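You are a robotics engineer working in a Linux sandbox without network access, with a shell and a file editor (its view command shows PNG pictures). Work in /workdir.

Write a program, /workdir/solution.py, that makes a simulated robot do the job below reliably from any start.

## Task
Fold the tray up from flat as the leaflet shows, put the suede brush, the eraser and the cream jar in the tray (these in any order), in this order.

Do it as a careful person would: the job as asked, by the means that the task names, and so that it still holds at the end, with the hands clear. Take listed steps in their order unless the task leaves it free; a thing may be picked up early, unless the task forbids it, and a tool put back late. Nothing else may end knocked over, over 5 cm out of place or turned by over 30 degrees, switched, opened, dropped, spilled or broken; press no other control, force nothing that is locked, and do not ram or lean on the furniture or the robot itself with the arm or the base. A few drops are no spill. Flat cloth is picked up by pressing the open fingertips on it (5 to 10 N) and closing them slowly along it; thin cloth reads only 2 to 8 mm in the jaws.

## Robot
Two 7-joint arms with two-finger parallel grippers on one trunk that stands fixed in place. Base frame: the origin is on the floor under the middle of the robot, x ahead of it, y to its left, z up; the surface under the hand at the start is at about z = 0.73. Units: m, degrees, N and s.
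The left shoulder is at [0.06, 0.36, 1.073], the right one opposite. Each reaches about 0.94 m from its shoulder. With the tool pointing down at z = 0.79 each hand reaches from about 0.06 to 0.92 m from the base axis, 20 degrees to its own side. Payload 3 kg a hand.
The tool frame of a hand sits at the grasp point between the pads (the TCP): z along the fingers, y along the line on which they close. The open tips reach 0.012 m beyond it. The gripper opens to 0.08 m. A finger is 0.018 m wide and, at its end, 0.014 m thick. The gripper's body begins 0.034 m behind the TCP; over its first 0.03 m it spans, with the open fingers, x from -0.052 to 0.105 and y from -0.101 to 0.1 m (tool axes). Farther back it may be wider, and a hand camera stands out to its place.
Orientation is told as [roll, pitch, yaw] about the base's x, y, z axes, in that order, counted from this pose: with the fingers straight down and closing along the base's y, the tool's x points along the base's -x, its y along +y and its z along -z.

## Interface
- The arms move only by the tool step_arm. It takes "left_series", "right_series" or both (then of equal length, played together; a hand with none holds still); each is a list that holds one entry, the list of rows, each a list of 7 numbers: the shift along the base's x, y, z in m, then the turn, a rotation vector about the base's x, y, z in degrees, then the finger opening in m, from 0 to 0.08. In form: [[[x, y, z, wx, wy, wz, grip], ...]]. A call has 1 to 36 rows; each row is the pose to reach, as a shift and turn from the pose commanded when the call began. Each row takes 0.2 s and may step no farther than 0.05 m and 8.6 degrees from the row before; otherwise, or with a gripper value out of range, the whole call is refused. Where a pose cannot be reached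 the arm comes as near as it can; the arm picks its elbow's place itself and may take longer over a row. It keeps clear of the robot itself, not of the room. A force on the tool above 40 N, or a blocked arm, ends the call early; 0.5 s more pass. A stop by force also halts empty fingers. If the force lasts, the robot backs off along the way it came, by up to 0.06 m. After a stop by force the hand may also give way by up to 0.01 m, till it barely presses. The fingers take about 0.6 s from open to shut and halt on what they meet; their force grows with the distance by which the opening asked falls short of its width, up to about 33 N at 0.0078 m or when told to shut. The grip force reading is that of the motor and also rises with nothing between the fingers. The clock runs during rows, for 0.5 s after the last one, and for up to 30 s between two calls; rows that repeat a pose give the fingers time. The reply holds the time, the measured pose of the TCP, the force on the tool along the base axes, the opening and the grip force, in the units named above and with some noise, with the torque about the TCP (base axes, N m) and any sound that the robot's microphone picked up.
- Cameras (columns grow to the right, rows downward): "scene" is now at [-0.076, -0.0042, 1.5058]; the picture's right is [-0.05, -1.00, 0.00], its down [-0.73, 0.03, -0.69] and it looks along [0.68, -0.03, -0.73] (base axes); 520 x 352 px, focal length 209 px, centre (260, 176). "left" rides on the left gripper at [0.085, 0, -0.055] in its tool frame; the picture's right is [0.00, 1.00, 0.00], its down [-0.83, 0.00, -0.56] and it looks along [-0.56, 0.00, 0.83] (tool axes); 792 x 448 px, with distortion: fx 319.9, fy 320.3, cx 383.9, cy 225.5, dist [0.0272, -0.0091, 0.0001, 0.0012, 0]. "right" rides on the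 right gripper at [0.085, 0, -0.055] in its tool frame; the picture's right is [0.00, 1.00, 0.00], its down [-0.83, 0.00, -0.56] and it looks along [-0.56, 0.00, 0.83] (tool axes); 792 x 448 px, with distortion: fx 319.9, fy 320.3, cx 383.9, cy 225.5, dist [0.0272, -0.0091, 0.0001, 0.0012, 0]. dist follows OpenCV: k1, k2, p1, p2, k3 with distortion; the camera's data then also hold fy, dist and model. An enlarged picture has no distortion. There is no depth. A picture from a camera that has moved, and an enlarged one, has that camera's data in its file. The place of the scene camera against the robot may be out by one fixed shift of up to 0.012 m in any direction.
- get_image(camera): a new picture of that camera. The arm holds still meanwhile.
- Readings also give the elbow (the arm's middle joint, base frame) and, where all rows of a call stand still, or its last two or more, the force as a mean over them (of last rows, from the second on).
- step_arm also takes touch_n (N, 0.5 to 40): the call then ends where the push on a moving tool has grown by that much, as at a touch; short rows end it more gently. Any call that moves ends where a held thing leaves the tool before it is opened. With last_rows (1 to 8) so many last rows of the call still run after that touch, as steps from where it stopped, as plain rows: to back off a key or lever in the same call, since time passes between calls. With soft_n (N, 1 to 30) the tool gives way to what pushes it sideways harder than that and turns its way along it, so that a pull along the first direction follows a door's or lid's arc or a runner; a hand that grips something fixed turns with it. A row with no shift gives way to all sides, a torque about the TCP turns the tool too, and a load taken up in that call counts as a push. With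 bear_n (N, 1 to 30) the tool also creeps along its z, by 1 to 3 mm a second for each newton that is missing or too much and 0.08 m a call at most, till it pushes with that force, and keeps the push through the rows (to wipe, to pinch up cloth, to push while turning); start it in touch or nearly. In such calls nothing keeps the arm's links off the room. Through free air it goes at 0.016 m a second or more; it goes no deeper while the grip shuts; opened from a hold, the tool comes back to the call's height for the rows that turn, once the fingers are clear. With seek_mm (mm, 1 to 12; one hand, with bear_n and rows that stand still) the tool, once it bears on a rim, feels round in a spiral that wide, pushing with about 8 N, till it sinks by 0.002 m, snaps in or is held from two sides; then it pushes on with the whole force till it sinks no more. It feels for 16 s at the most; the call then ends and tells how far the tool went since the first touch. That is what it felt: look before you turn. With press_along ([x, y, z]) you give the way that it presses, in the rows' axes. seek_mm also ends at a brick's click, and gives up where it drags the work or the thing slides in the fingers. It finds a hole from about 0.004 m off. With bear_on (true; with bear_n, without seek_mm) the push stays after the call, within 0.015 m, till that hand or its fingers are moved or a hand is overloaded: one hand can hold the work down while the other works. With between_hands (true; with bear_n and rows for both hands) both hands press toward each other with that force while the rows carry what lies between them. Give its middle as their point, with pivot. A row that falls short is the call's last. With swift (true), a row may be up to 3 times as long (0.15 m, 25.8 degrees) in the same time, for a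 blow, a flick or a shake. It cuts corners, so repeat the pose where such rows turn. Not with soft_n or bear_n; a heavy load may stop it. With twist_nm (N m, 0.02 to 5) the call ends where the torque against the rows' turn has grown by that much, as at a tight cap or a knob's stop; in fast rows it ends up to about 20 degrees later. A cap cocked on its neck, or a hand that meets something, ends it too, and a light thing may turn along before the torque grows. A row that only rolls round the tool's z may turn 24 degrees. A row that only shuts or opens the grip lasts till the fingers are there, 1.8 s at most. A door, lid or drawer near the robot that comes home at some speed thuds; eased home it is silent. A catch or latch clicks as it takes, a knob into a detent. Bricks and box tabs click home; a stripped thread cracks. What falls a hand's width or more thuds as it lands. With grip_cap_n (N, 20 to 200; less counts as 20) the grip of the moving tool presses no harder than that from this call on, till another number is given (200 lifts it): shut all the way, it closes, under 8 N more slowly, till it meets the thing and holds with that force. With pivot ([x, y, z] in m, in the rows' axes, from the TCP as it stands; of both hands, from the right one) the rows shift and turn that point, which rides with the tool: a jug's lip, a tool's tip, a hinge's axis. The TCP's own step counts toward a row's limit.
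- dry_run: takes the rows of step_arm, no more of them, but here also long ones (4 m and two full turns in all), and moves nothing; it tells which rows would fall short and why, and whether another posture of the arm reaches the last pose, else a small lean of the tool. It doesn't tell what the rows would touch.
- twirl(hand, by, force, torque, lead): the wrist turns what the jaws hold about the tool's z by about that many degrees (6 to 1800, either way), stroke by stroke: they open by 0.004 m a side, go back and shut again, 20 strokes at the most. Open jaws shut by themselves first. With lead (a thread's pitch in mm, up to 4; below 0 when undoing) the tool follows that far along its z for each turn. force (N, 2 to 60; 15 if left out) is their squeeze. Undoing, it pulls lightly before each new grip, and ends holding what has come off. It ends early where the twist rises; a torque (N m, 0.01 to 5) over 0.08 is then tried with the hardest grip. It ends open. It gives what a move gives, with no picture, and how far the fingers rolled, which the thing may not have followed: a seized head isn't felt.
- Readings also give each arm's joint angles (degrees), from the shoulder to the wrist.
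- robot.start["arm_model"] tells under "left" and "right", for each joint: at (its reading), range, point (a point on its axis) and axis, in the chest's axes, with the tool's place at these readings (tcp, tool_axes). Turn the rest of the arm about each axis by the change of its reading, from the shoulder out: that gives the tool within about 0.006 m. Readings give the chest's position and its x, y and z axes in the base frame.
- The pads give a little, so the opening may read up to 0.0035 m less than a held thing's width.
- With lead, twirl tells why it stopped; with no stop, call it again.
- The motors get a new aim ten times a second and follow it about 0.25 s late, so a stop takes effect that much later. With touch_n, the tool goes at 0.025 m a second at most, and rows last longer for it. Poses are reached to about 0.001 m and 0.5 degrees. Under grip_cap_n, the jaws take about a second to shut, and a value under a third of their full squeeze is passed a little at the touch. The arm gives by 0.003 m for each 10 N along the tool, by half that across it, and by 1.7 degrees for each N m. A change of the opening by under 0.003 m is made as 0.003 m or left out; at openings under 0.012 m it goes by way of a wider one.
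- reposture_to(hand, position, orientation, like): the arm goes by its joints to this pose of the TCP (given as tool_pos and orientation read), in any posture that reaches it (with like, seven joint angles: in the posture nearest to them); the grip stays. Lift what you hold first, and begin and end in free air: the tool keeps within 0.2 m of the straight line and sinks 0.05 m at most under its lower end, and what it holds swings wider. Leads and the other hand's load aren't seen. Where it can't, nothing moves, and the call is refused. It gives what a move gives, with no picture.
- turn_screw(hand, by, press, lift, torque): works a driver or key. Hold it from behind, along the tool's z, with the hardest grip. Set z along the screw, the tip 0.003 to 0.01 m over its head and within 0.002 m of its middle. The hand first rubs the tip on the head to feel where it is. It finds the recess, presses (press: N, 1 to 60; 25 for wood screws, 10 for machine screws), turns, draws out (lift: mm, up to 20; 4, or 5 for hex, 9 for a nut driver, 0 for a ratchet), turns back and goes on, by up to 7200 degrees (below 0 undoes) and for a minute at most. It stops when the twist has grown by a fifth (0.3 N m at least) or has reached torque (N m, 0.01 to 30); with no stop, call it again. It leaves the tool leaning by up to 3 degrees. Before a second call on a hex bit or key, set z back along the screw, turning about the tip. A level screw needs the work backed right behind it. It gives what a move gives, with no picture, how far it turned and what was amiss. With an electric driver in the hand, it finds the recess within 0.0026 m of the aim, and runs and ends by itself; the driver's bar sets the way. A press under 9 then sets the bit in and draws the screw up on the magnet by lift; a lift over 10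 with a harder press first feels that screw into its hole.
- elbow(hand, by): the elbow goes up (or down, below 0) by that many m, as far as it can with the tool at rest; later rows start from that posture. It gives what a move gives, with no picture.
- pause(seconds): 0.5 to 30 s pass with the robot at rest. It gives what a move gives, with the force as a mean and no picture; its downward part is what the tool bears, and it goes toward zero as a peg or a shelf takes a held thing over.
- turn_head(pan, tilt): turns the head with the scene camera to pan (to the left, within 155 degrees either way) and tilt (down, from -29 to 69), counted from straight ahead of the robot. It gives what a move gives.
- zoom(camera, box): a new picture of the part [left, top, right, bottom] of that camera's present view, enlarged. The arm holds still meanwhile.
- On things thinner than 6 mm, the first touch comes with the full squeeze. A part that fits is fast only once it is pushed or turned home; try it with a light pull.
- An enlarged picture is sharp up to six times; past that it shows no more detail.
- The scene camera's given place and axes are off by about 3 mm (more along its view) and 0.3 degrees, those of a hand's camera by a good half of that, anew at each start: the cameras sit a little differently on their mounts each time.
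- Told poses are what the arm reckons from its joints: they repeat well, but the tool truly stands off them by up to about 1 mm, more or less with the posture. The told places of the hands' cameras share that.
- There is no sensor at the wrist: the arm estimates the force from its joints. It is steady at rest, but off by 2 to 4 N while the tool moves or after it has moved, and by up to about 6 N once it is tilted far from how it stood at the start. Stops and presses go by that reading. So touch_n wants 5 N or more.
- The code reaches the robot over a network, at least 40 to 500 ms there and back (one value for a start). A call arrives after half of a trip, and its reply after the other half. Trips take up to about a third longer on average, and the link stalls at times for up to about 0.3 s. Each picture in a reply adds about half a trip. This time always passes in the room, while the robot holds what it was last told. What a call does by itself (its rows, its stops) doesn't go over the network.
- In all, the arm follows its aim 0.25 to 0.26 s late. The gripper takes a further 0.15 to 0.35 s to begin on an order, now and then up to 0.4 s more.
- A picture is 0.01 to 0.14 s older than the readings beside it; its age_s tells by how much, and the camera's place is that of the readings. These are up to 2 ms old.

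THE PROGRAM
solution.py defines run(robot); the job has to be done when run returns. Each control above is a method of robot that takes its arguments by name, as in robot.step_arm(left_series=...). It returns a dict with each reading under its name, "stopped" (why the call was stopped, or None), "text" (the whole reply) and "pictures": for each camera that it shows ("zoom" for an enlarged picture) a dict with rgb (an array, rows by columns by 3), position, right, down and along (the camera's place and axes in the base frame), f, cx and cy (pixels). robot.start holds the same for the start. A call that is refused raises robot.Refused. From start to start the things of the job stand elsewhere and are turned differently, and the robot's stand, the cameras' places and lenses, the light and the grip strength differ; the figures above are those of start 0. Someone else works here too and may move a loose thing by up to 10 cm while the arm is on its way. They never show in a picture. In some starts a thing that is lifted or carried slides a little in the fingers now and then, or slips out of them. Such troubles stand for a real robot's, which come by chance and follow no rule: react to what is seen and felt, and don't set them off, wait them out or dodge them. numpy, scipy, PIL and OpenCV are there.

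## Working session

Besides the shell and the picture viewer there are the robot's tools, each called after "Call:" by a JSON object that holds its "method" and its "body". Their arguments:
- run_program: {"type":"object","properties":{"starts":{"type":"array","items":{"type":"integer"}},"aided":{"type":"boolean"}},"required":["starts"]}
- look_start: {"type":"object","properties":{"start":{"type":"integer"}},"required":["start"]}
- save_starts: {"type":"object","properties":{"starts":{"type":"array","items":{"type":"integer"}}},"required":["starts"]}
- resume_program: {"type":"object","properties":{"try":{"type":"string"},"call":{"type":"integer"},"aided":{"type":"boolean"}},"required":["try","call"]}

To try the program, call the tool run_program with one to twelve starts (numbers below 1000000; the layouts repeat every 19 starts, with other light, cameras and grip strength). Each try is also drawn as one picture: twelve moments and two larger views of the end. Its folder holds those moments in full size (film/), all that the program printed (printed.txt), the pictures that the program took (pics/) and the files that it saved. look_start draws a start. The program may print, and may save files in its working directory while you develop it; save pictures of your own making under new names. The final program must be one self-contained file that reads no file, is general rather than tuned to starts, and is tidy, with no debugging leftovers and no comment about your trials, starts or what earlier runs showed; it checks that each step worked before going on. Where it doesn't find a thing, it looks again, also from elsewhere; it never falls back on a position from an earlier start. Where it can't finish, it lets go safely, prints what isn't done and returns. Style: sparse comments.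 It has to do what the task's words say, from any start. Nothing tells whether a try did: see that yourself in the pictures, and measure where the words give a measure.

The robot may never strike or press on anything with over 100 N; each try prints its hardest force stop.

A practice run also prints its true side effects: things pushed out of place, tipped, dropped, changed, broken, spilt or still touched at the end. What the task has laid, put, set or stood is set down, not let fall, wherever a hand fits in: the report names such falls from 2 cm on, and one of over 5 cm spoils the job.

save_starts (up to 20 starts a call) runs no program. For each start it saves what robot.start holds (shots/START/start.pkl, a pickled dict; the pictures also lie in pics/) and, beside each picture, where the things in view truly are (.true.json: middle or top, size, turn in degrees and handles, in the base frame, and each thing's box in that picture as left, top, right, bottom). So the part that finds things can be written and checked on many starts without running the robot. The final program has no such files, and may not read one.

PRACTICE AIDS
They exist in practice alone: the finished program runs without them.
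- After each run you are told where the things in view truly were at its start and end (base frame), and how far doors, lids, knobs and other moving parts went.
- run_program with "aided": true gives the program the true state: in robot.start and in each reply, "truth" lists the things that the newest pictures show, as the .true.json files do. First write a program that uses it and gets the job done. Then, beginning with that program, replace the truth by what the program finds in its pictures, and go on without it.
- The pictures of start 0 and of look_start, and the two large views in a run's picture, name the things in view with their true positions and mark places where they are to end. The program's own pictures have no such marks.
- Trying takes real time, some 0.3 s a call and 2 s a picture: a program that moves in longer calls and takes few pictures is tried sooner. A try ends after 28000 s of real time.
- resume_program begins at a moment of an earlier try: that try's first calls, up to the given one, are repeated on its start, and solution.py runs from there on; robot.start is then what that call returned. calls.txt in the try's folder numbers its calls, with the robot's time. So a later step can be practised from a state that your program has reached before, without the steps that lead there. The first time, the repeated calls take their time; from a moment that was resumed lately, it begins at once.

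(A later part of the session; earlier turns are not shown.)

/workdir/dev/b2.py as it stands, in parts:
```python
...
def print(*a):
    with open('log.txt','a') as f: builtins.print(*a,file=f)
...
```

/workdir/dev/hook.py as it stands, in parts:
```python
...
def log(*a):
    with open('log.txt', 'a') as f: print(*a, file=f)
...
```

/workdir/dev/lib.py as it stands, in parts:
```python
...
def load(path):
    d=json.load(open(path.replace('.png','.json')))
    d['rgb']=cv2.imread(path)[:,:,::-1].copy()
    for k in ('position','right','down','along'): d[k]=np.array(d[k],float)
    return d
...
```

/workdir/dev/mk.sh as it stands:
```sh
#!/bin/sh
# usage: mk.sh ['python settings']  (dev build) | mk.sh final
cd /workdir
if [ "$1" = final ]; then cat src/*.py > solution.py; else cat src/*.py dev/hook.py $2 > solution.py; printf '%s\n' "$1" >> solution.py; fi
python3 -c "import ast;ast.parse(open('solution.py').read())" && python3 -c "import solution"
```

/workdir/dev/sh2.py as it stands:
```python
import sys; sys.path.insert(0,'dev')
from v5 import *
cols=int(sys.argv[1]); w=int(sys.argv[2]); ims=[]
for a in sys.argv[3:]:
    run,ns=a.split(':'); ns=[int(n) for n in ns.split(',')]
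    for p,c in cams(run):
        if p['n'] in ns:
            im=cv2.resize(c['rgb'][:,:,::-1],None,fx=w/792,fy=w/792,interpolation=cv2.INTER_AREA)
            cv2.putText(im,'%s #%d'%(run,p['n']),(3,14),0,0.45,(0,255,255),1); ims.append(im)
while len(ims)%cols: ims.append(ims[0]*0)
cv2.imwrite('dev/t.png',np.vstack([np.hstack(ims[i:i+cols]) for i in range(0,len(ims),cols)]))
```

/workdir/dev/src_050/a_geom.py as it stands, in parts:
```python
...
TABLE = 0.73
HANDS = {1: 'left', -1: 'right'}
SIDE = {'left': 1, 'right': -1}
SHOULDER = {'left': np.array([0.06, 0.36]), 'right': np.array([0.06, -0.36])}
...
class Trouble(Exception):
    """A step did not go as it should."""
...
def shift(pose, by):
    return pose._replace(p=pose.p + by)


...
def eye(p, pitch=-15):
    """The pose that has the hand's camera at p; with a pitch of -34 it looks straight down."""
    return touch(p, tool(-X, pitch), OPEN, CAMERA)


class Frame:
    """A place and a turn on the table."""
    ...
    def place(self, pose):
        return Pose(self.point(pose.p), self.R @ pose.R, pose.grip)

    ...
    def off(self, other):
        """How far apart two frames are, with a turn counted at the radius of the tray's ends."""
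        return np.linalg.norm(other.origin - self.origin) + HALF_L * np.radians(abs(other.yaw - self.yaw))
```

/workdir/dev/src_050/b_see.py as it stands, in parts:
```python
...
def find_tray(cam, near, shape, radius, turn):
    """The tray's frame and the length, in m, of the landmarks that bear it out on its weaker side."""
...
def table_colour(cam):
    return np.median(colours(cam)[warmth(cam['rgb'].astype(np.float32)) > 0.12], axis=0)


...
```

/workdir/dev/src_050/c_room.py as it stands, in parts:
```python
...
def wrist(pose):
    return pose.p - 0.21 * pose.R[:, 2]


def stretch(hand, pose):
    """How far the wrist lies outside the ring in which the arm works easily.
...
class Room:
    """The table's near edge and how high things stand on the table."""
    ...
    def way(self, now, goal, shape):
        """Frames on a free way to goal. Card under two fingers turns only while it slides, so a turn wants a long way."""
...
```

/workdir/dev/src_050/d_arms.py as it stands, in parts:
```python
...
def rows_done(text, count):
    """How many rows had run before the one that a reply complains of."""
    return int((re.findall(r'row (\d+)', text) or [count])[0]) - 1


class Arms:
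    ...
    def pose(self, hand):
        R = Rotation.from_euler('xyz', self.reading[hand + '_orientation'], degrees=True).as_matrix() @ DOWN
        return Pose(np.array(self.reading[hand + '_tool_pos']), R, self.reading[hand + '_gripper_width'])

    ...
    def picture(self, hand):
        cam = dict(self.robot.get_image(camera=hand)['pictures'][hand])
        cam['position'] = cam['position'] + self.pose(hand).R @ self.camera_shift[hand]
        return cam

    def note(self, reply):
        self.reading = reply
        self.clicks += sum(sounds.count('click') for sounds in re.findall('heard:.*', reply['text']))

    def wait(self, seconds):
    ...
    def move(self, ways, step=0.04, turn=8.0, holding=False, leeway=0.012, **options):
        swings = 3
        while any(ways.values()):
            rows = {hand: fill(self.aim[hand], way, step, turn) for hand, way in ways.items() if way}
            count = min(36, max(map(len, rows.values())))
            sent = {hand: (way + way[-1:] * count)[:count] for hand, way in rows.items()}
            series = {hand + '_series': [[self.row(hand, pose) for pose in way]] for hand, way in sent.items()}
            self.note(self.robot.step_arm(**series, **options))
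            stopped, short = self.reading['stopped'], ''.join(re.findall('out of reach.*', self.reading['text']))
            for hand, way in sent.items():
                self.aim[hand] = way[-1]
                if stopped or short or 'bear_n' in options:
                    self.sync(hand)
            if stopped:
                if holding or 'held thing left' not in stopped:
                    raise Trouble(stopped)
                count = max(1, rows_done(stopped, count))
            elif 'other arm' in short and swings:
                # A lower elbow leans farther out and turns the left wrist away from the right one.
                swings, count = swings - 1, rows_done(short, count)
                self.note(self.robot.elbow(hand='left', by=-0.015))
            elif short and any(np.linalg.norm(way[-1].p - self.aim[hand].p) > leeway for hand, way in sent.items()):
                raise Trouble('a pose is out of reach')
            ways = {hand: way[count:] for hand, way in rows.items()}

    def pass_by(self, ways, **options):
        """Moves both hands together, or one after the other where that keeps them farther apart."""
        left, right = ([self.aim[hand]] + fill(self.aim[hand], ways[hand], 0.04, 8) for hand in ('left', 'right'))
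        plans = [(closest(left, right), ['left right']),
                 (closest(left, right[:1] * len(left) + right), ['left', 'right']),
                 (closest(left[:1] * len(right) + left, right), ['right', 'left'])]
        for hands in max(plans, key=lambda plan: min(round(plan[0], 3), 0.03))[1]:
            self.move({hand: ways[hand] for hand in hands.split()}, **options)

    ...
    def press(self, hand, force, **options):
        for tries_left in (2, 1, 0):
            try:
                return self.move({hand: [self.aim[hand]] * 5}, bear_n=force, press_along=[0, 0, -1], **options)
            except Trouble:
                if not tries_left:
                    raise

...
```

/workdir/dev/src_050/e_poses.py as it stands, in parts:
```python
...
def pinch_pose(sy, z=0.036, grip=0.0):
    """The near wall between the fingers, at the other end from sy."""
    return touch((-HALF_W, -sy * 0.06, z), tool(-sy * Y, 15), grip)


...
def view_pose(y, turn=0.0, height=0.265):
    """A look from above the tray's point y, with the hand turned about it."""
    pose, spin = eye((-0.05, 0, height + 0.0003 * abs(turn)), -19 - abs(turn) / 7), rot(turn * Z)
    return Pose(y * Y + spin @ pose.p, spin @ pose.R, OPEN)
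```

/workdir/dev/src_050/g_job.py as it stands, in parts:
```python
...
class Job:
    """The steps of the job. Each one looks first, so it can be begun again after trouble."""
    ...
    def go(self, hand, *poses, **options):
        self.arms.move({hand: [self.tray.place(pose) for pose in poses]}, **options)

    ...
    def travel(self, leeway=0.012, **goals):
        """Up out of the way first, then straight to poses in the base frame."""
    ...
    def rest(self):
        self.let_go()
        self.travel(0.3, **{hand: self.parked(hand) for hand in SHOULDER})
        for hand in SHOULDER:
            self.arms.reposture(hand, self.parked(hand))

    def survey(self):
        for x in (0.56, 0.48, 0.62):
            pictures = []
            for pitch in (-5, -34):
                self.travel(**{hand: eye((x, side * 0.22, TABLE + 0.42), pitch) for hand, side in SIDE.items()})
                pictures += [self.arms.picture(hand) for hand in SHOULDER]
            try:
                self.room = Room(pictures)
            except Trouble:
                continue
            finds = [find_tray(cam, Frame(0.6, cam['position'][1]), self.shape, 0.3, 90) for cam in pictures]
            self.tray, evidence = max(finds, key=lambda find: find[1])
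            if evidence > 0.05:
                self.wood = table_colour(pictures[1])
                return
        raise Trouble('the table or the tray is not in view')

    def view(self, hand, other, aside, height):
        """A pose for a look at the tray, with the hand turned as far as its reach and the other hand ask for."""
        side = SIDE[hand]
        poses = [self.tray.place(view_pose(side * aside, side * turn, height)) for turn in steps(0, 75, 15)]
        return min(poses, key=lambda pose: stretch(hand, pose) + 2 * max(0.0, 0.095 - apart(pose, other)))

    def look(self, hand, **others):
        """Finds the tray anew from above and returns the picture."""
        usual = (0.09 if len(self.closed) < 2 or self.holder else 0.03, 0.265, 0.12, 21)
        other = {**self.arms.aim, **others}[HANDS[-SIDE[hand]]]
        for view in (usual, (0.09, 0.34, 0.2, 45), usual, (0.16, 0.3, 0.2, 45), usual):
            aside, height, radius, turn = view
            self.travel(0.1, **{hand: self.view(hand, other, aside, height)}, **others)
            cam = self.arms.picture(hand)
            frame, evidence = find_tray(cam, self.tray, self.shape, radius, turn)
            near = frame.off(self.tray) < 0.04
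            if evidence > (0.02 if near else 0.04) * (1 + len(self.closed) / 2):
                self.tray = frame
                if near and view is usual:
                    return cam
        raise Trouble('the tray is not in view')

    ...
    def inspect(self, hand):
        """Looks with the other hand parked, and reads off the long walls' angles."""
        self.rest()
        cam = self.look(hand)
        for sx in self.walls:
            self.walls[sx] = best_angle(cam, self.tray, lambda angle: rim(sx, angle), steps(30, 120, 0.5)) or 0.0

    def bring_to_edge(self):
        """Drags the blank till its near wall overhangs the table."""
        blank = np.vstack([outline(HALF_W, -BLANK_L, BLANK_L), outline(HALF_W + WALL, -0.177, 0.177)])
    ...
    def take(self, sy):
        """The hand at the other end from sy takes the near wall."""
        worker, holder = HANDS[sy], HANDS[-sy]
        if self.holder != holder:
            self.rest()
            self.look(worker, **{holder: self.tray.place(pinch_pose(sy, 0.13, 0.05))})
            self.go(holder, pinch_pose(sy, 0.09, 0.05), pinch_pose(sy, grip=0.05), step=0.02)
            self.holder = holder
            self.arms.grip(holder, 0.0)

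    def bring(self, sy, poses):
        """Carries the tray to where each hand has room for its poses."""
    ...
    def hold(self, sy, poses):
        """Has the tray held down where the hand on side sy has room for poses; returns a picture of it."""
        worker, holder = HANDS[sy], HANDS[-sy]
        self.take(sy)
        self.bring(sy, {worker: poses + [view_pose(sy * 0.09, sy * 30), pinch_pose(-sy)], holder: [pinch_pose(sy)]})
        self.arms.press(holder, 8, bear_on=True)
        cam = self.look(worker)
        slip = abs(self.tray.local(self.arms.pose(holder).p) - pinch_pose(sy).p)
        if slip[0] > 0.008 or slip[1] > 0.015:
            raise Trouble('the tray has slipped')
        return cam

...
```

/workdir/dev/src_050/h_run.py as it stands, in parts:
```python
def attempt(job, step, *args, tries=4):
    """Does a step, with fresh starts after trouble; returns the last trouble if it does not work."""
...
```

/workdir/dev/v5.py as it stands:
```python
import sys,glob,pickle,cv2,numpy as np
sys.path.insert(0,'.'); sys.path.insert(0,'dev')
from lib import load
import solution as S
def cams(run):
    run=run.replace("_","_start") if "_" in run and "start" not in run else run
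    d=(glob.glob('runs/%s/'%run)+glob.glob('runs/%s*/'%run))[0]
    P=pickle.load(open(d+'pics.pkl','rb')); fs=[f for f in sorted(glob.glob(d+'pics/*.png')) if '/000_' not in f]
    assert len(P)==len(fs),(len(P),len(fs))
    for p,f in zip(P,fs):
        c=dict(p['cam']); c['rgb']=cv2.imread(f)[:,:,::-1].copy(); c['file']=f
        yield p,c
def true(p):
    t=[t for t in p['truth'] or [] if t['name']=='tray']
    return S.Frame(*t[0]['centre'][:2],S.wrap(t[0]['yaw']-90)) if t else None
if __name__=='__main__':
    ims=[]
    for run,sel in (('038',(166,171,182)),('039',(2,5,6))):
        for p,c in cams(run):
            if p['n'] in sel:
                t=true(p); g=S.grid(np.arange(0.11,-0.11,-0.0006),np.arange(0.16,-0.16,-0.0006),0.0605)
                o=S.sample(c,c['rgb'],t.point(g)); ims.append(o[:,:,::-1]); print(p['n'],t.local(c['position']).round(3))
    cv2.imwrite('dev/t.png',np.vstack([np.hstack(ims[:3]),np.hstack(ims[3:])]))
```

View /workdir/dev/t.png

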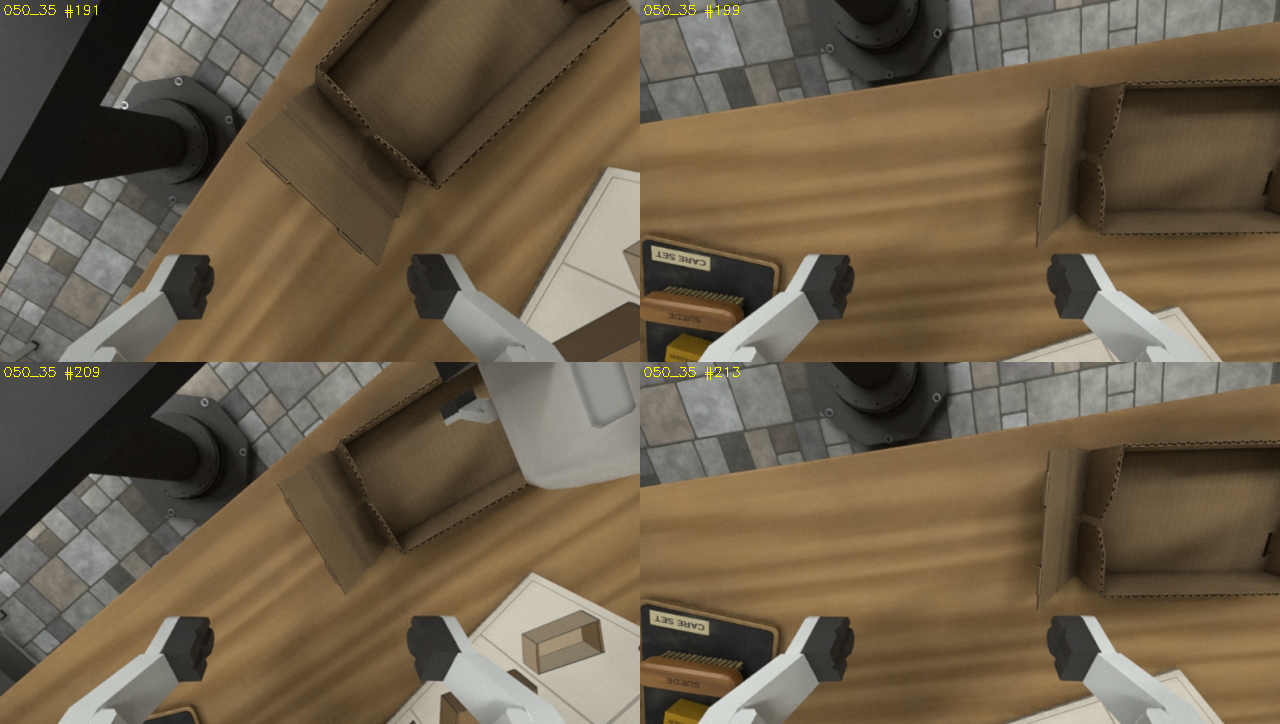

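```bash
cd /workdir && python3 - <<'EOF'
p='src/g_job.py'; s=open(p).read()
old=s[s.index("    def survey(self):"):s.index("    def view(self, hand")]
new='''    def overview(self, x):
        """Looks for the tray all over the table; returns the pictures if it is found."""
        pictures = []
        for pitch in (-5, -34):
            self.travel(**{hand: eye((x, side * 0.22, TABLE + 0.42), pitch) for hand, side in SIDE.items()})
            pictures += [self.arms.picture(hand) for hand in SHOULDER]
        finds = [find_tray(cam, Frame(0.6, cam['position'][1]), self.shape, 0.3, 90) for cam in pictures]
        frame, evidence = max(finds, key=lambda find: find[1])
        if evidence < 0.05:
            return None
        self.tray = frame
        return pictures

    def survey(self):
        for x in (0.56, 0.48, 0.62):
            pictures = self.overview(x)
            if pictures:
                with suppress(Trouble):
                    self.room, self.wood = Room(pictures), table_colour(pictures[1])
                    return
        raise Trouble('the table or the tray is not in view')

'''
s=s.replace(old,new)
s=s.replace("""                    return cam
        raise Trouble('the tray is not in view')
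""","""                    return cam
        if not (self.holder or self.load):
            self.rest()
            self.overview(0.52)
        raise Trouble('the tray is not in view')
""")
old=s[s.index("            self.rest()\n            self.look(worker, **{holder"):s.index("            self.go(holder, pinch_pose(sy, 0.09")]
new="""            self.rest()
            if stretch(worker, self.tray.place(view_pose(sy * 0.09, sy * 30))) < 0.03:
                self.look(worker, **{holder: self.tray.place(pinch_pose(sy, 0.13, 0.05))})
            else:
                self.look(holder)
                self.travel(**{holder: self.tray.place(pinch_pose(sy, 0.13, 0.05))})
"""
s=s.replace(old,new)
old=s[s.index("        self.bring(sy, {worker: poses + [view_pose"):s.index("        self.arms.press(holder, 8, bear_on=True)\n        cam")]
new="""        # A pinch too near the shoulder makes the elbow swing inward, into the other arm's way.
        pinches = {HANDS[-end]: [pinch_pose(end), shift(pinch_pose(end), -0.04 * X)] for end in (1, -1)}
        self.bring(sy, {worker: pinches[worker] + poses + [view_pose(sy * 0.09, sy * 30)], holder: pinches[holder]})
"""
s=s.replace(old,new)
open(p,'w').write(s)
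p='src/d_arms.py'; s=open(p).read()
old=s[s.index("                # A lower elbow leans"):s.index("            elif short and any(")]
new="""                swings, count = swings - 1, rows_done(short, count)
                self.swing_out()
"""
s=s.replace(old,new)
s=s.replace('''    def pass_by(self''','''    def swing_out(self):
        """Turns the left elbow away from the right arm; a lower elbow leans farther to the side that it is on."""
        reach, elbow = np.array([wrist(self.pose('left')), self.reading['left_elbow']])[:, :2] - SHOULDER['left']
        outward = reach[0] * elbow[1] > reach[1] * elbow[0]
        self.note(self.robot.elbow(hand='left', by=-0.015 if outward else 0.04))

    def pass_by(self''')
open(p,'w').write(s)
EOF
cat > dev/x1.py <<'EOF'
def x1(robot):
    job = Job(robot); job.walls.update({1: 90, -1: 90}); job.tucked |= {1, -1}
    job.survey(); job.tray = Frame(0.44, 0.34, -10)
    log(attempt(job, job.end_wall, -1))
EOF
sh dev/mk.sh "STRICT=False; MAIN=x1; VERBOSE=('end_wall','long_wall','ears','put','prepare','fetch_tray')" dev/x1.py
```

```text
(no output)
```

Call:
{"method": "resume_program", "body": {"try": "050_start35", "call": 187, "aided": true}}

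```text
start 35: the program ran to its end; ended at 405 s after 18 calls; force stops 0; side effects: none; picture: runs/051_start35/film.png
truly, at the start (base frame, m): tray middle [0.478, 0.228, 0.731], turned -68.0 degrees; suede brush middle [0.558, -0.16, 0.755], turned -110.0 degrees; tray inside top [0.482, 0.229, 0.733], turned -68.0 degrees; eraser middle [0.631, -0.193, 0.75], turned -121.0 degrees; cream jar middle [0.711, -0.228, 0.76], turned -114.0 degrees; tray back wall middle [0.572, 0.265, 0.731], turned to 0.0 degrees (shut 90.0, open 0.0); tray left outer wall middle [0.426, 0.36, 0.731], turned to 0.0 degrees (shut 90.0, open 0.0); tray left back ear middle [0.518, 0.397, 0.731], turned to 0.0 degrees (shut 90.0, open 0.0); tray left wall top middle [0.414, 0.39, 0.731], turned to 0.0 degrees (shut 90.0, open 0.0); small black work board middle [0.626, -0.191, 0.735], turned -114.0 degrees; tray front wall middle [0.385, 0.19, 0.731], turned to 0.0 degrees (shut 90.0, open 0.0); tray left inner wall middle [0.402, 0.42, 0.731], turned to 0.0 degrees (shut 90.0, open 0.0); tray left front ear middle [0.334, 0.323, 0.731], turned to 0.0 degrees (shut 90.0, open 0.0); tray right outer wall middle [0.531, 0.095, 0.731], turned to 0.0 degrees (shut 90.0, open 0.0); tray right back ear middle [0.623, 0.133, 0.731], turned to 0.0 degrees (shut 90.0, open 0.0); tray leaflet middle [0.807, 0.276, 0.863], turned -76.0 degrees
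truly, at the end (base frame, m): tray middle [0.452, 0.445, 0.731], turned -97.0 degrees; suede brush middle [0.558, -0.16, 0.755], turned -110.0 degrees; tray inside top [0.456, 0.444, 0.733], turned -97.0 degrees; eraser middle [0.631, -0.193, 0.75], turned -121.0 degrees; cream jar middle [0.711, -0.228, 0.76], turned -114.0 degrees; tray leaflet middle [0.807, 0.276, 0.863], turned -76.0 degrees; small black work board middle [0.626, -0.191, 0.735], turned -114.0 degrees; tray right inner wall middle [0.429, 0.275, 0.805], turned to 1.4 degrees (shut 90.0, open 0.0); tray right back ear middle [0.476, 0.329, 0.76], turned to 87.9 degrees (shut 90.0, open 0.0); tray right wall top middle [0.432, 0.294, 0.779], turned to 1.3 degrees (shut 90.0, open 0.0); tray right outer wall middle [0.434, 0.314, 0.754], turned to 50.8 degrees (shut 90.0, open 0.0); tray back wall middle [0.523, 0.435, 0.761], turned to 89.6 degrees (shut 90.0, open 0.0); tray right front ear middle [0.398, 0.34, 0.759], turned to 89.3 degrees (shut 90.0, open 0.0)
truly, parts that move: tray back wall turns from 90 (shut) to 0 (open) degrees: 0 at the start, 0 to 156.9 on the way, 89.6 at the end; tray left outer wall turns from 90 (shut) to 0 (open) degrees: 0 at the start, 0 to 6.2 on the way, 0.6 at the end; tray left back ear turns from 90 (shut) to 0 (open) degrees: 0 at the start, -65.4 to 150.1 on the way, 88.5 at the end; tray left wall top turns from 90 (shut) to 0 (open) degrees: 0 at the start, 0 to 0.5 on the way, 0.5 at the end; tray front wall turns from 90 (shut) to 0 (open) degrees: 0 at the start, -0.7 to 157.9 on the way, 90.2 at the end; tray left inner wall turns from 90 (shut) to 0 (open) degrees: 0 at the start, 0 to 0.2 on the way, 0.2 at the end; tray left front ear turns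 from 90 (shut) to 0 (open) degrees: 0 at the start, -68.7 to 152.4 on the way, 89.7 at the end; tray right outer wall turns from 90 (shut) to 0 (open) degrees: 0 at the start, -0.5 to 90.4 on the way, 50.8 at the end
```

```bash
cd /workdir && cut -c1-150 runs/051_start35/log.txt; python3 dev/sh2.py 2 560 051_35:2,3,5,6
```

```text
#0 t=386 == survey ()
  #2 find r0.30 (0.786 -0.052 -24.0) q0.038 err [ 392 -453] -17.0 | bw=90 fw=90 lbe=88 lfe=90 rbe=88 rfe=89 row=51
  #3 find r0.30 (0.743 -0.222 56.4) q0.005 err [ 370 -626] 63.4 | bw=90 fw=90 lbe=88 lfe=90 rbe=88 rfe=89 row=51
  #5 find r0.30 (0.454 0.440 -6.0) q0.040 err [ 3 -4] 1.0 | bw=90 fw=90 lbe=88 lfe=90 rbe=88 rfe=89 row=51
  #6 find r0.30 (0.453 -0.318 -31.6) q0.012 err [  94 -758] -24.6 | bw=90 fw=90 lbe=88 lfe=90 rbe=88 rfe=89 row=51
  #8 find r0.30 (0.663 0.002 -23.7) q0.040 err [ 263 -414] -16.7 | bw=90 fw=90 lbe=88 lfe=90 rbe=88 rfe=89 row=51
  #9 find r0.30 (0.390 -0.100 72.1) q0.018 err [   5 -549] 79.1 | bw=90 fw=90 lbe=88 lfe=90 rbe=88 rfe=89 row=51
  #11 find r0.30 (0.448 0.441 -8.7) q0.045 err [-4 -5] -1.7 | bw=90 fw=90 lbe=88 lfe=90 rbe=88 rfe=89 row=51
  #12 find r0.30 (0.384 -0.110 72.4) q0.018 err [   0 -559] 79.4 | bw=90 fw=90 lbe=88 lfe=90 rbe=88 rfe=89 row=51
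  #14 find r0.30 (0.792 -0.054 -24.1) q0.039 err [ 398 -454] -17.1 | bw=90 fw=90 lbe=88 lfe=90 rbe=88 rfe=89 row=51
  #15 find r0.30 (0.666 -0.218 67.1) q0.018 err [ 293 -632] 74.1 | bw=90 fw=90 lbe=88 lfe=90 rbe=88 rfe=89 row=51
  #17 find r0.30 (0.471 0.435 -8.4) q0.034 err [20 -8] -1.4 | bw=90 fw=90 lbe=88 lfe=90 rbe=88 rfe=89 row=51
  #18 find r0.30 (0.437 -0.129 -90.0) q0.045 err [  55 -571] -83.0 | bw=90 fw=90 lbe=88 lfe=90 rbe=88 rfe=89 row=51
  #18 TROUBLE Trouble('the table or the tray is not in view') | bw=90 fw=90 lbe=88 lfe=90 rbe=88 rfe=89 row=51
Traceback (most recent call last):
  File "solution.py", line 1368, in run
    try: MAIN(_Robot(robot))
         ~~~~^^^^^^^^^^^^^^^
  File "solution.py", line 1376, in x1
    job.survey(); job.tray = Frame(0.44, 0.34, -10)
    ~~~~~~~~~~^^
  File "solution.py", line 1357, in g
    try: return f(s, *a)
                ~^^^^^^^
  File "solution.py", line 818, in survey
    raise Trouble('the table or the tray is not in view')
<run_path>.Trouble: the table or the tray is not in view

#18 t=405 cpu=8 END bw=90 fw=90 lbe=88 lfe=90 rbe=88 rfe=89 row=51
```

View /workdir/dev/t.png

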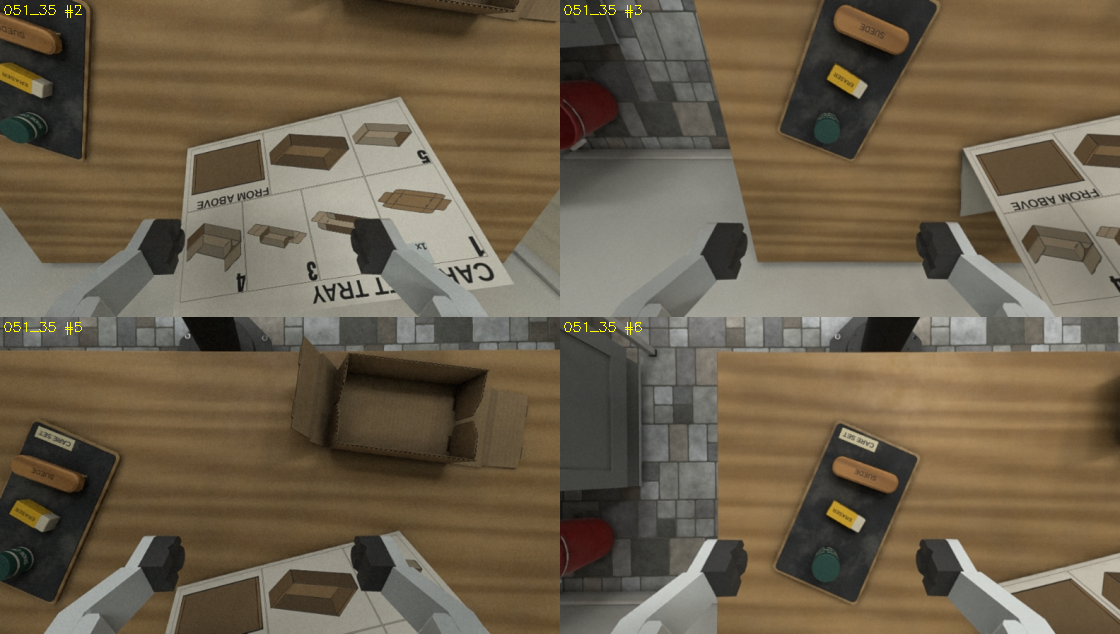

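```bash
cd /workdir && python3 - <<'EOF'
p='src/g_job.py'; s=open(p).read(); o=open('dev/src_050/g_job.py').read()
s=s.replace(s[s.index("    def overview(self"):s.index("    def view(self, hand")],o[o.index("    def survey(self):"):o.index("    def view(self, hand")])
old=s[s.index("        for view in (usual,"):s.index("        raise Trouble('the tray is not in view')")]
new="""        last = None
        for view in (usual, (0.09, 0.34, 0.2, 45), usual, (0.16, 0.3, 0.2, 45), usual):
            aside, height, radius, turn = view
            self.travel(0.1, **{hand: self.view(hand, other, aside, height)}, **others)
            cam = self.arms.picture(hand)
            frame, evidence = find_tray(cam, self.tray, self.shape, radius, turn)
            near = frame.off(self.tray) < 0.04
            plain = evidence > (0.02 if near else 0.04) * (1 + len(self.closed) / 2)
            if plain or (last and frame.off(last) < 0.02):
                self.tray = frame
            if plain and near and view is usual:
                return cam
            last = frame
"""
s=s.replace(old,new)
open(p,'w').write(s)
EOF
cat > dev/x1.py <<'EOF'
def x1(robot):
    job = Job(robot); job.walls.update({1: 90, -1: 90}); job.tucked |= {1, -1}
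    try: job.survey()
    except Trouble: pass
    job.tray = Frame(0.44, 0.34, -10)
    log(attempt(job, job.end_wall, -1))
EOF
sh dev/mk.sh "STRICT=False; MAIN=x1; VERBOSE=('end_wall','long_wall','ears','put','prepare','fetch_tray')" dev/x1.py
```

```text
(no output)
```

Call:
{"method": "resume_program", "body": {"try": "050_start35", "call": 187, "aided": true}}

```text
start 35: the program ran to its end; ended at 515 s after 74 calls; force stops 0; side effects: care tray front is still touched; picture: runs/052_start35/film.png
truly, at the start (base frame, m): tray middle [0.478, 0.228, 0.731], turned -68.0 degrees; suede brush middle [0.558, -0.16, 0.755], turned -110.0 degrees; tray inside top [0.482, 0.229, 0.733], turned -68.0 degrees; eraser middle [0.631, -0.193, 0.75], turned -121.0 degrees; cream jar middle [0.711, -0.228, 0.76], turned -114.0 degrees; tray back wall middle [0.572, 0.265, 0.731], turned to 0.0 degrees (shut 90.0, open 0.0); tray left outer wall middle [0.426, 0.36, 0.731], turned to 0.0 degrees (shut 90.0, open 0.0); tray left back ear middle [0.518, 0.397, 0.731], turned to 0.0 degrees (shut 90.0, open 0.0); tray left wall top middle [0.414, 0.39, 0.731], turned to 0.0 degrees (shut 90.0, open 0.0); small black work board middle [0.626, -0.191, 0.735], turned -114.0 degrees; tray front wall middle [0.385, 0.19, 0.731], turned to 0.0 degrees (shut 90.0, open 0.0); tray left inner wall middle [0.402, 0.42, 0.731], turned to 0.0 degrees (shut 90.0, open 0.0); tray left front ear middle [0.334, 0.323, 0.731], turned to 0.0 degrees (shut 90.0, open 0.0); tray right outer wall middle [0.531, 0.095, 0.731], turned to 0.0 degrees (shut 90.0, open 0.0); tray right back ear middle [0.623, 0.133, 0.731], turned to 0.0 degrees (shut 90.0, open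 0.0); tray leaflet middle [0.807, 0.276, 0.863], turned -76.0 degrees
truly, at the end (base frame, m): tray middle [0.436, 0.341, 0.732], turned -110.0 degrees; suede brush middle [0.558, -0.16, 0.755], turned -110.0 degrees; tray inside top [0.44, 0.34, 0.733], turned -110.0 degrees; eraser middle [0.631, -0.193, 0.75], turned -121.0 degrees; cream jar middle [0.711, -0.228, 0.76], turned -114.0 degrees; tray left front ear middle [0.437, 0.458, 0.759], turned to 89.6 degrees (shut 90.0, open 0.0); tray front wall middle [0.369, 0.366, 0.761], turned to 90.1 degrees (shut 90.0, open 0.0); tray right wall top middle [0.398, 0.238, 0.79], turned to 88.6 degrees (shut 90.0, open 0.0); tray right inner wall middle [0.4, 0.241, 0.761], turned to 90.7 degrees (shut 90.0, open 0.0); tray right outer wall middle [0.397, 0.235, 0.761], turned to 89.5 degrees (shut 90.0, open 0.0); tray right back ear middle [0.435, 0.224, 0.76], turned to 89.6 degrees (shut 90.0, open 0.0); tray right front ear middle [0.361, 0.251, 0.759], turned to 89.6 degrees (shut 90.0, open 0.0); tray left outer wall middle [0.485, 0.475, 0.732], turned to 0.7 degrees (shut 90.0, open 0.0); tray left back ear middle [0.512, 0.432, 0.76], turned to 88.2 degrees (shut 90.0, open 0.0); tray left wall top middle [0.497, 0.505, 0.732], turned to 0.7 degrees (shut 90.0, open 0.0); tray back wall middle [0.504, 0.316, 0.761], turned to 89.5 degrees (shut 90.0, open 0.0)
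truly, parts that move: tray back wall turns from 90 (shut) to 0 (open) degrees: 0 at the start, 0 to 89.6 on the way, 89.5 at the end; tray left outer wall turns from 90 (shut) to 0 (open) degrees: 0 at the start, 0 to 5.6 on the way, 0.7 at the end; tray left back ear turns from 90 (shut) to 0 (open) degrees: 0 at the start, 0 to 88.5 on the way, 88.2 at the end; tray left wall top turns from 90 (shut) to 0 (open) degrees: 0 at the start, 0 to 0.7 on the way, 0.7 at the end; tray front wall turns from 90 (shut) to 0 (open) degrees: 0 at the start, 0 to 90.4 on the way, 90.1 at the end; tray left inner wall turns from 90 (shut) to 0 (open) degrees: 0 at the start, 0 to 0.3 on the way, 0.3 at the end; tray left front ear turns from 90 (shut) to 0 (open) degrees: 0 at the start, 0 to 89.7 on the way, 89.6 at the end; tray right outer wall turns from 90 (shut) to 0 (open) degrees: 0 at the start, 0 to 90.5 on the way, 89.5 at the end
```

```bash
cd /workdir && tail -n +14 runs/052_start35/log.txt | sed 's/bw=.*lfe=[0-9]* //' | cut -c1-130
```

```text
  #18 TROUBLE Trouble('the table or the tray is not in view') | rbe=88 rfe=89 row=51
#18 t=405 == end_wall (-1,)
    #19 l[ -9 216 250] F[-2  2 -1] w80 r[  72 -439  250] F[ 3 -1  0] w80 | rbe=88 rfe=89 row=51 (0.452 0.445 -7.0)
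    #20 l[-68 -41 130] F[-1  1 -2] w49 r[  -5 -194  182] F[ 0 -2  2] w80 | rbe=88 rfe=89 row=51 (0.452 0.445 -7.0)
  #21 find r0.12 (0.450 0.436 -6.7) q0.019 err [-1 -9] 0.3 | rbe=88 rfe=89 row=51
  #22 right hand out of reach, approached as far as the arm can: row 3 (row 3: the arm would meet the other arm; short by 0.023 m 
  #23 elbow left [ -30.  -11.   18.  164.   30.   35. -139.]
  #23 left hand out of reach, approached as far as the arm can: row 1
  #24 right hand out of reach, approached as far as the arm can: row 1 (row 1: the arm would meet the other arm; short by 0.017 m 
  #25 elbow left [ -26.  -10.   14.  164.   30.   35. -138.]
  #25 left hand out of reach, approached as far as the arm can: row 1
    #26 l[-68 -42 130] F[ 0  2 -1] w49 r[  -3 -197  254] F[ 0  0 -1] w80 | rbe=88 rfe=89 row=51 (0.452 0.445 -7.0)
  #27 find r0.20 (0.455 0.434 -4.9) q0.018 err [  5 -11] 2.1 | rbe=88 rfe=89 row=51
  #28 right hand out of reach, approached as far as the arm can: row 2 (row 2: the arm would meet the other arm; short by 0.02 m a
  #29 elbow left [ -18.  -10.    6.  164.   27.   35. -136.]
  #29 left hand out of reach, approached as far as the arm can: row 1
  #30 right hand out of reach, approached as far as the arm can: row 2 (row 2: the arm would meet the other arm; short by 0.02 m a
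  #31 elbow left [  38.  -18.  -58.  166.   -5.   31. -114.]
    #32 l[-67 -42 131] F[-1  2 -2] w49 r[  5 -91 187] F[1 0 0] w80 | rbe=88 rfe=89 row=51 (0.452 0.445 -7.0)
  #33 find r0.12 (0.451 0.444 -7.7) q0.051 err [-1 -1] -0.7 | rbe=88 rfe=89 row=51
    #34 l[-71  60  37] F[-1  0 -1] w49 | rbe=88 rfe=89 row=51 (0.452 0.445 -7.0)
    #35 l[-72  60  36] F[-1  1 -2] w3 | rbe=88 rfe=89 row=51 (0.451 0.444 -8.0)
  spot (0.436 0.340 -19.9) edge (0.331 0.000 0.1)
    #36 r[  -1 -118  181] F[ 2 -1  1] w80 | rbe=88 rfe=89 row=51 (0.451 0.444 -8.0)
    #37 l[-72  58  39] F[-4  0 12] w3 r[  -2 -120  182] F[0 0 0] w80 | rbe=87 rfe=89 row=49 (0.437 0.341 -20.0)
    #38 l[-71  58  39] F[-4  1  7] w3 | rbe=87 rfe=89 row=49 (0.437 0.341 -20.0)
    #39 r[  0 -91 178] F[ 1 -2  1] w80 | rbe=87 rfe=89 row=49 (0.437 0.340 -20.0)
  #40 find r0.12 (0.436 0.339 -20.1) q0.076 err [-1 -1] -0.1 | rbe=87 rfe=89 row=49
    #41 r[   0 -211   22] F[ 0 -1  4] w69 | rbe=87 rfe=89 row=26 (0.437 0.341 -20.0)
    #42 l[-72  62  45] F[-2  2 -2] w3 | low=6 rbe=87 rfe=89 (0.437 0.342 -20.0)
    #43 r[   0 -190   22] F[ 0 -2  2] w69 | low=5 rbe=87 rfe=89 row=5 (0.437 0.342 -20.0)
    #44 l[-72  59  39] F[-2  1 -1] w3 | rbe=87 rfe=89 row=15 (0.437 0.341 -20.0)
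    #45 l[-72  59  39] F[-3  1  6] w3 | rbe=87 rfe=89 row=15 (0.437 0.341 -20.0)
    #47 r[ -1 -49  60] F[ 2 -2  5] w20 | rbe=90 rfe=90 riw=11 row=89 rwt=91 (0.438 0.342 -20.0)
    #48 dwelt rbe=90 rfe=90 riw=10 row=89 rwt=92
    #49 r[   0 -120  114] F[ 0 -1  0] w70 | rbe=88 rfe=89 row=50 rwt=52 (0.437 0.342 -20.0)
    #50 r[  1 -93 178] F[ 2  0 -1] w80 | rbe=88 rfe=89 row=50 rwt=52 (0.437 0.341 -20.0)
  #51 find r0.12 (0.437 0.340 -19.9) q0.074 err [ 0 -1] 0.1 | rbe=88 rfe=89 row=50 rwt=52
    #52 r[   0 -208   87] F[ 1 -1  2] w65 | rbe=88 rfe=89 row=50 rwt=52 (0.437 0.341 -20.0)
    #54 r[   1 -102   32] F[ 0 -1  8] w35 | rbe=90 rfe=90 riw=49 row=89 rwt=98 (0.437 0.342 -20.0)
  #55 STOP stopped in row 2 (right hand): the held thing left the tool
    #56 r[   1 -104   25] F[2 2 5] w30 | rbe=90 rfe=90 riw=59 row=90 rwt=99 (0.437 0.341 -20.0)
    #57 r[   1 -105   25] F[2 4 3] w27 | rbe=90 rfe=90 riw=63 row=89 rwt=98 (0.436 0.341 -20.0)
    #58 r[   1 -107   26] F[0 0 5] w22 | rbe=90 rfe=90 riw=80 row=89 rwt=86 (0.437 0.341 -20.0)
    #59 r[   1 -108   26] F[0 3 2] w18 | rbe=90 rfe=90 riw=92 row=89 rwt=78 (0.437 0.341 -20.0)
  #60 STOP stopped in row 2 (right hand): the held thing left the tool
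  #61 STOP stopped in row 1 (right hand): the held thing left the tool
    #61 r[   2 -110   27] F[ 0 -2  2] w10 | rbe=90 rfe=90 riw=110 row=90 rwt=69 (0.437 0.342 -20.0)
  #62 STOP stopped in row 2 (right hand): the held thing left the tool
    #63 r[   1 -110   27] F[ 1 -1  4] w10 | rbe=90 rfe=90 riw=109 row=90 rwt=69 (0.436 0.341 -20.0)
    #64 r[   1 -110   27] F[ 1 -2  3] w9 | rbe=90 rfe=90 riw=109 row=90 rwt=71 (0.436 0.341 -20.0)
    #65 r[   1 -110   27] F[ 0 -5  9] w9 | rbe=90 rfe=90 riw=109 row=90 rwt=71 (0.436 0.341 -20.0)
    #66 r[   1 -110   27] F[-1 -6 13] w10 | rbe=90 rfe=90 riw=106 row=90 rwt=74 (0.436 0.341 -20.0)
  #67 heard: click, click
    #67 r[   2 -109   26] F[-2 -8 17] w10 | rbe=90 rfe=90 riw=100 row=90 rwt=80 (0.436 0.341 -20.0)
    #68 r[   2 -110   26] F[ 1 -2  3] w30 | rbe=90 rfe=90 riw=99 row=90 rwt=80 (0.436 0.341 -20.0)
    #69 r[   1 -110   18] F[ 1 -1  4] w30 | rbe=90 rfe=90 riw=99 row=90 rwt=80 (0.436 0.341 -20.0)
    #70 r[   1 -109   17] F[ 1 -2  7] w30 | rbe=90 rfe=90 riw=99 row=90 rwt=80 (0.436 0.341 -20.0)
    #71 r[   1 -108   16] F[-1 -6 13] w30 | rbe=90 rfe=90 riw=98 row=90 rwt=81 (0.436 0.341 -20.0)
    #72 r[   1 -108   15] F[ 0 -5 17] w30 | rbe=90 rfe=90 riw=92 row=90 rwt=87 (0.436 0.341 -20.0)
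    #73 r[   1 -108   15] F[-2 -9 22] w30 | rbe=90 rfe=91 riw=91 row=90 rwt=89 (0.436 0.341 -20.0)
    #74 r[   1 -109  128] F[ 2 -1  0] w30 | rbe=90 rfe=90 riw=91 row=90 rwt=89 (0.436 0.341 -20.0)
None
#74 t=515 cpu=12 END rbe=90 rfe=90 riw=91 row=90 rwt=89
```

```bash
cd /workdir; python3 - <<'EOF'
import sys,glob,pickle,numpy as np
sys.path.insert(0,'dev'); sys.path.insert(0,'.')
import solution as S
for d in sorted(glob.glob('runs/04[57]_*/')+glob.glob('runs/050_*/')):
    P=pickle.load(open(d+'pics.pkl','rb')); out=[]
    for p in P[4:]:
        t=[t for t in p['truth'] or [] if t['name']=='tray']
        if t and 'near' in p:
            e=np.hypot(*(np.array(t[0]['centre'][:2])-p['near'][:2]))
            if e>0.03: out.append('#%d %.0fmm'%(p['n'],e*1000))
    last={}; mv=[]
    for p in P:
        for t in p['truth'] or []:
            if t['name'] in S.ITEMS or 'board' in t['name'] or 'leaflet' in t['name']:
                c=np.array(t['centre']); l=last.get(t['name'])
                if l is not None and 0.012<np.linalg.norm(c-l)<0.11 and abs(c[2]-l[2])<0.012 and c[1]<-0.02: mv.append('#%d %s %.0f'%(p['n'],t['name'],np.linalg.norm(c-l)*1000))
                last[t['name']]=c
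    print(d[5:-1],int(d.split('start')[1][:-1])%19,out,mv)
EOF
sh dev/mk.sh final; awk 'length>120{print FILENAME":"FNR": "length}' src/*.py; python3 -m pyflakes solution.py 2>&1 | head; python3 -m pycodestyle --version
```

```text
045_start1 1 [] []
045_start10 10 ['#18 46mm'] []
045_start12 12 [] []
045_start13 13 [] []
045_start14 14 [] []
045_start17 17 [] []
045_start18 18 [] []
045_start4 4 ['#18 34mm'] []
045_start6 6 [] ['#238 eraser 67', '#240 eraser 25']
045_start7 7 ['#17 32mm'] ['#265 cream jar 51']
045_start8 8 ['#17 33mm'] ['#251 cream jar 93']
045_start9 9 ['#17 41mm'] []
047_start10 10 ['#18 45mm'] ['#254 eraser 72']
047_start13 13 [] ['#296 suede brush 31']
047_start19 0 ['#19 30mm'] []
047_start21 2 [] []
047_start22 3 ['#17 36mm'] []
047_start24 5 [] []
047_start30 11 ['#18 34mm'] []
047_start34 15 [] []
047_start35 16 [] []
047_start39 1 ['#18 34mm'] []
047_start4 4 ['#18 32mm'] []
047_start56 18 [] []
050_start101 6 [] []
050_start102 7 ['#22 33mm'] []
050_start103 8 [] []
050_start104 9 ['#22 52mm'] []
050_start105 10 ['#23 46mm'] []
050_start106 11 ['#23 50mm'] []
050_start13 13 [] []
050_start19 0 ['#24 33mm'] []
050_start22 3 ['#22 31mm'] []
050_start35 16 ['#191 104mm', '#195 104mm', '#197 104mm', '#199 104mm', '#201 104mm', '#207 104mm', '#209 104mm', '#211 104mm', '#213 104mm', '#215 104mm', '#221 104mm', '#223 104mm', '#225 104mm', '#227 104mm', '#229 104mm'] []
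050_start4 4 ['#23 30mm'] []
050_start56 18 ['#23 31mm'] []
src/a_geom.py:28: 122
src/b_see.py:92: 123
src/c_room.py:134: 122
src/d_arms.py:106: 127
src/e_poses.py:20: 124
src/e_poses.py:36: 123
src/g_job.py:122: 125
src/g_job.py:166: 124
src/g_job.py:184: 125
src/g_job.py:266: 145
src/g_job.py:352: 129
src/g_job.py:360: 121
src/g_job.py:414: 122
python3.13: No module named pyflakes
python3.13: No module named pycodestyle
```

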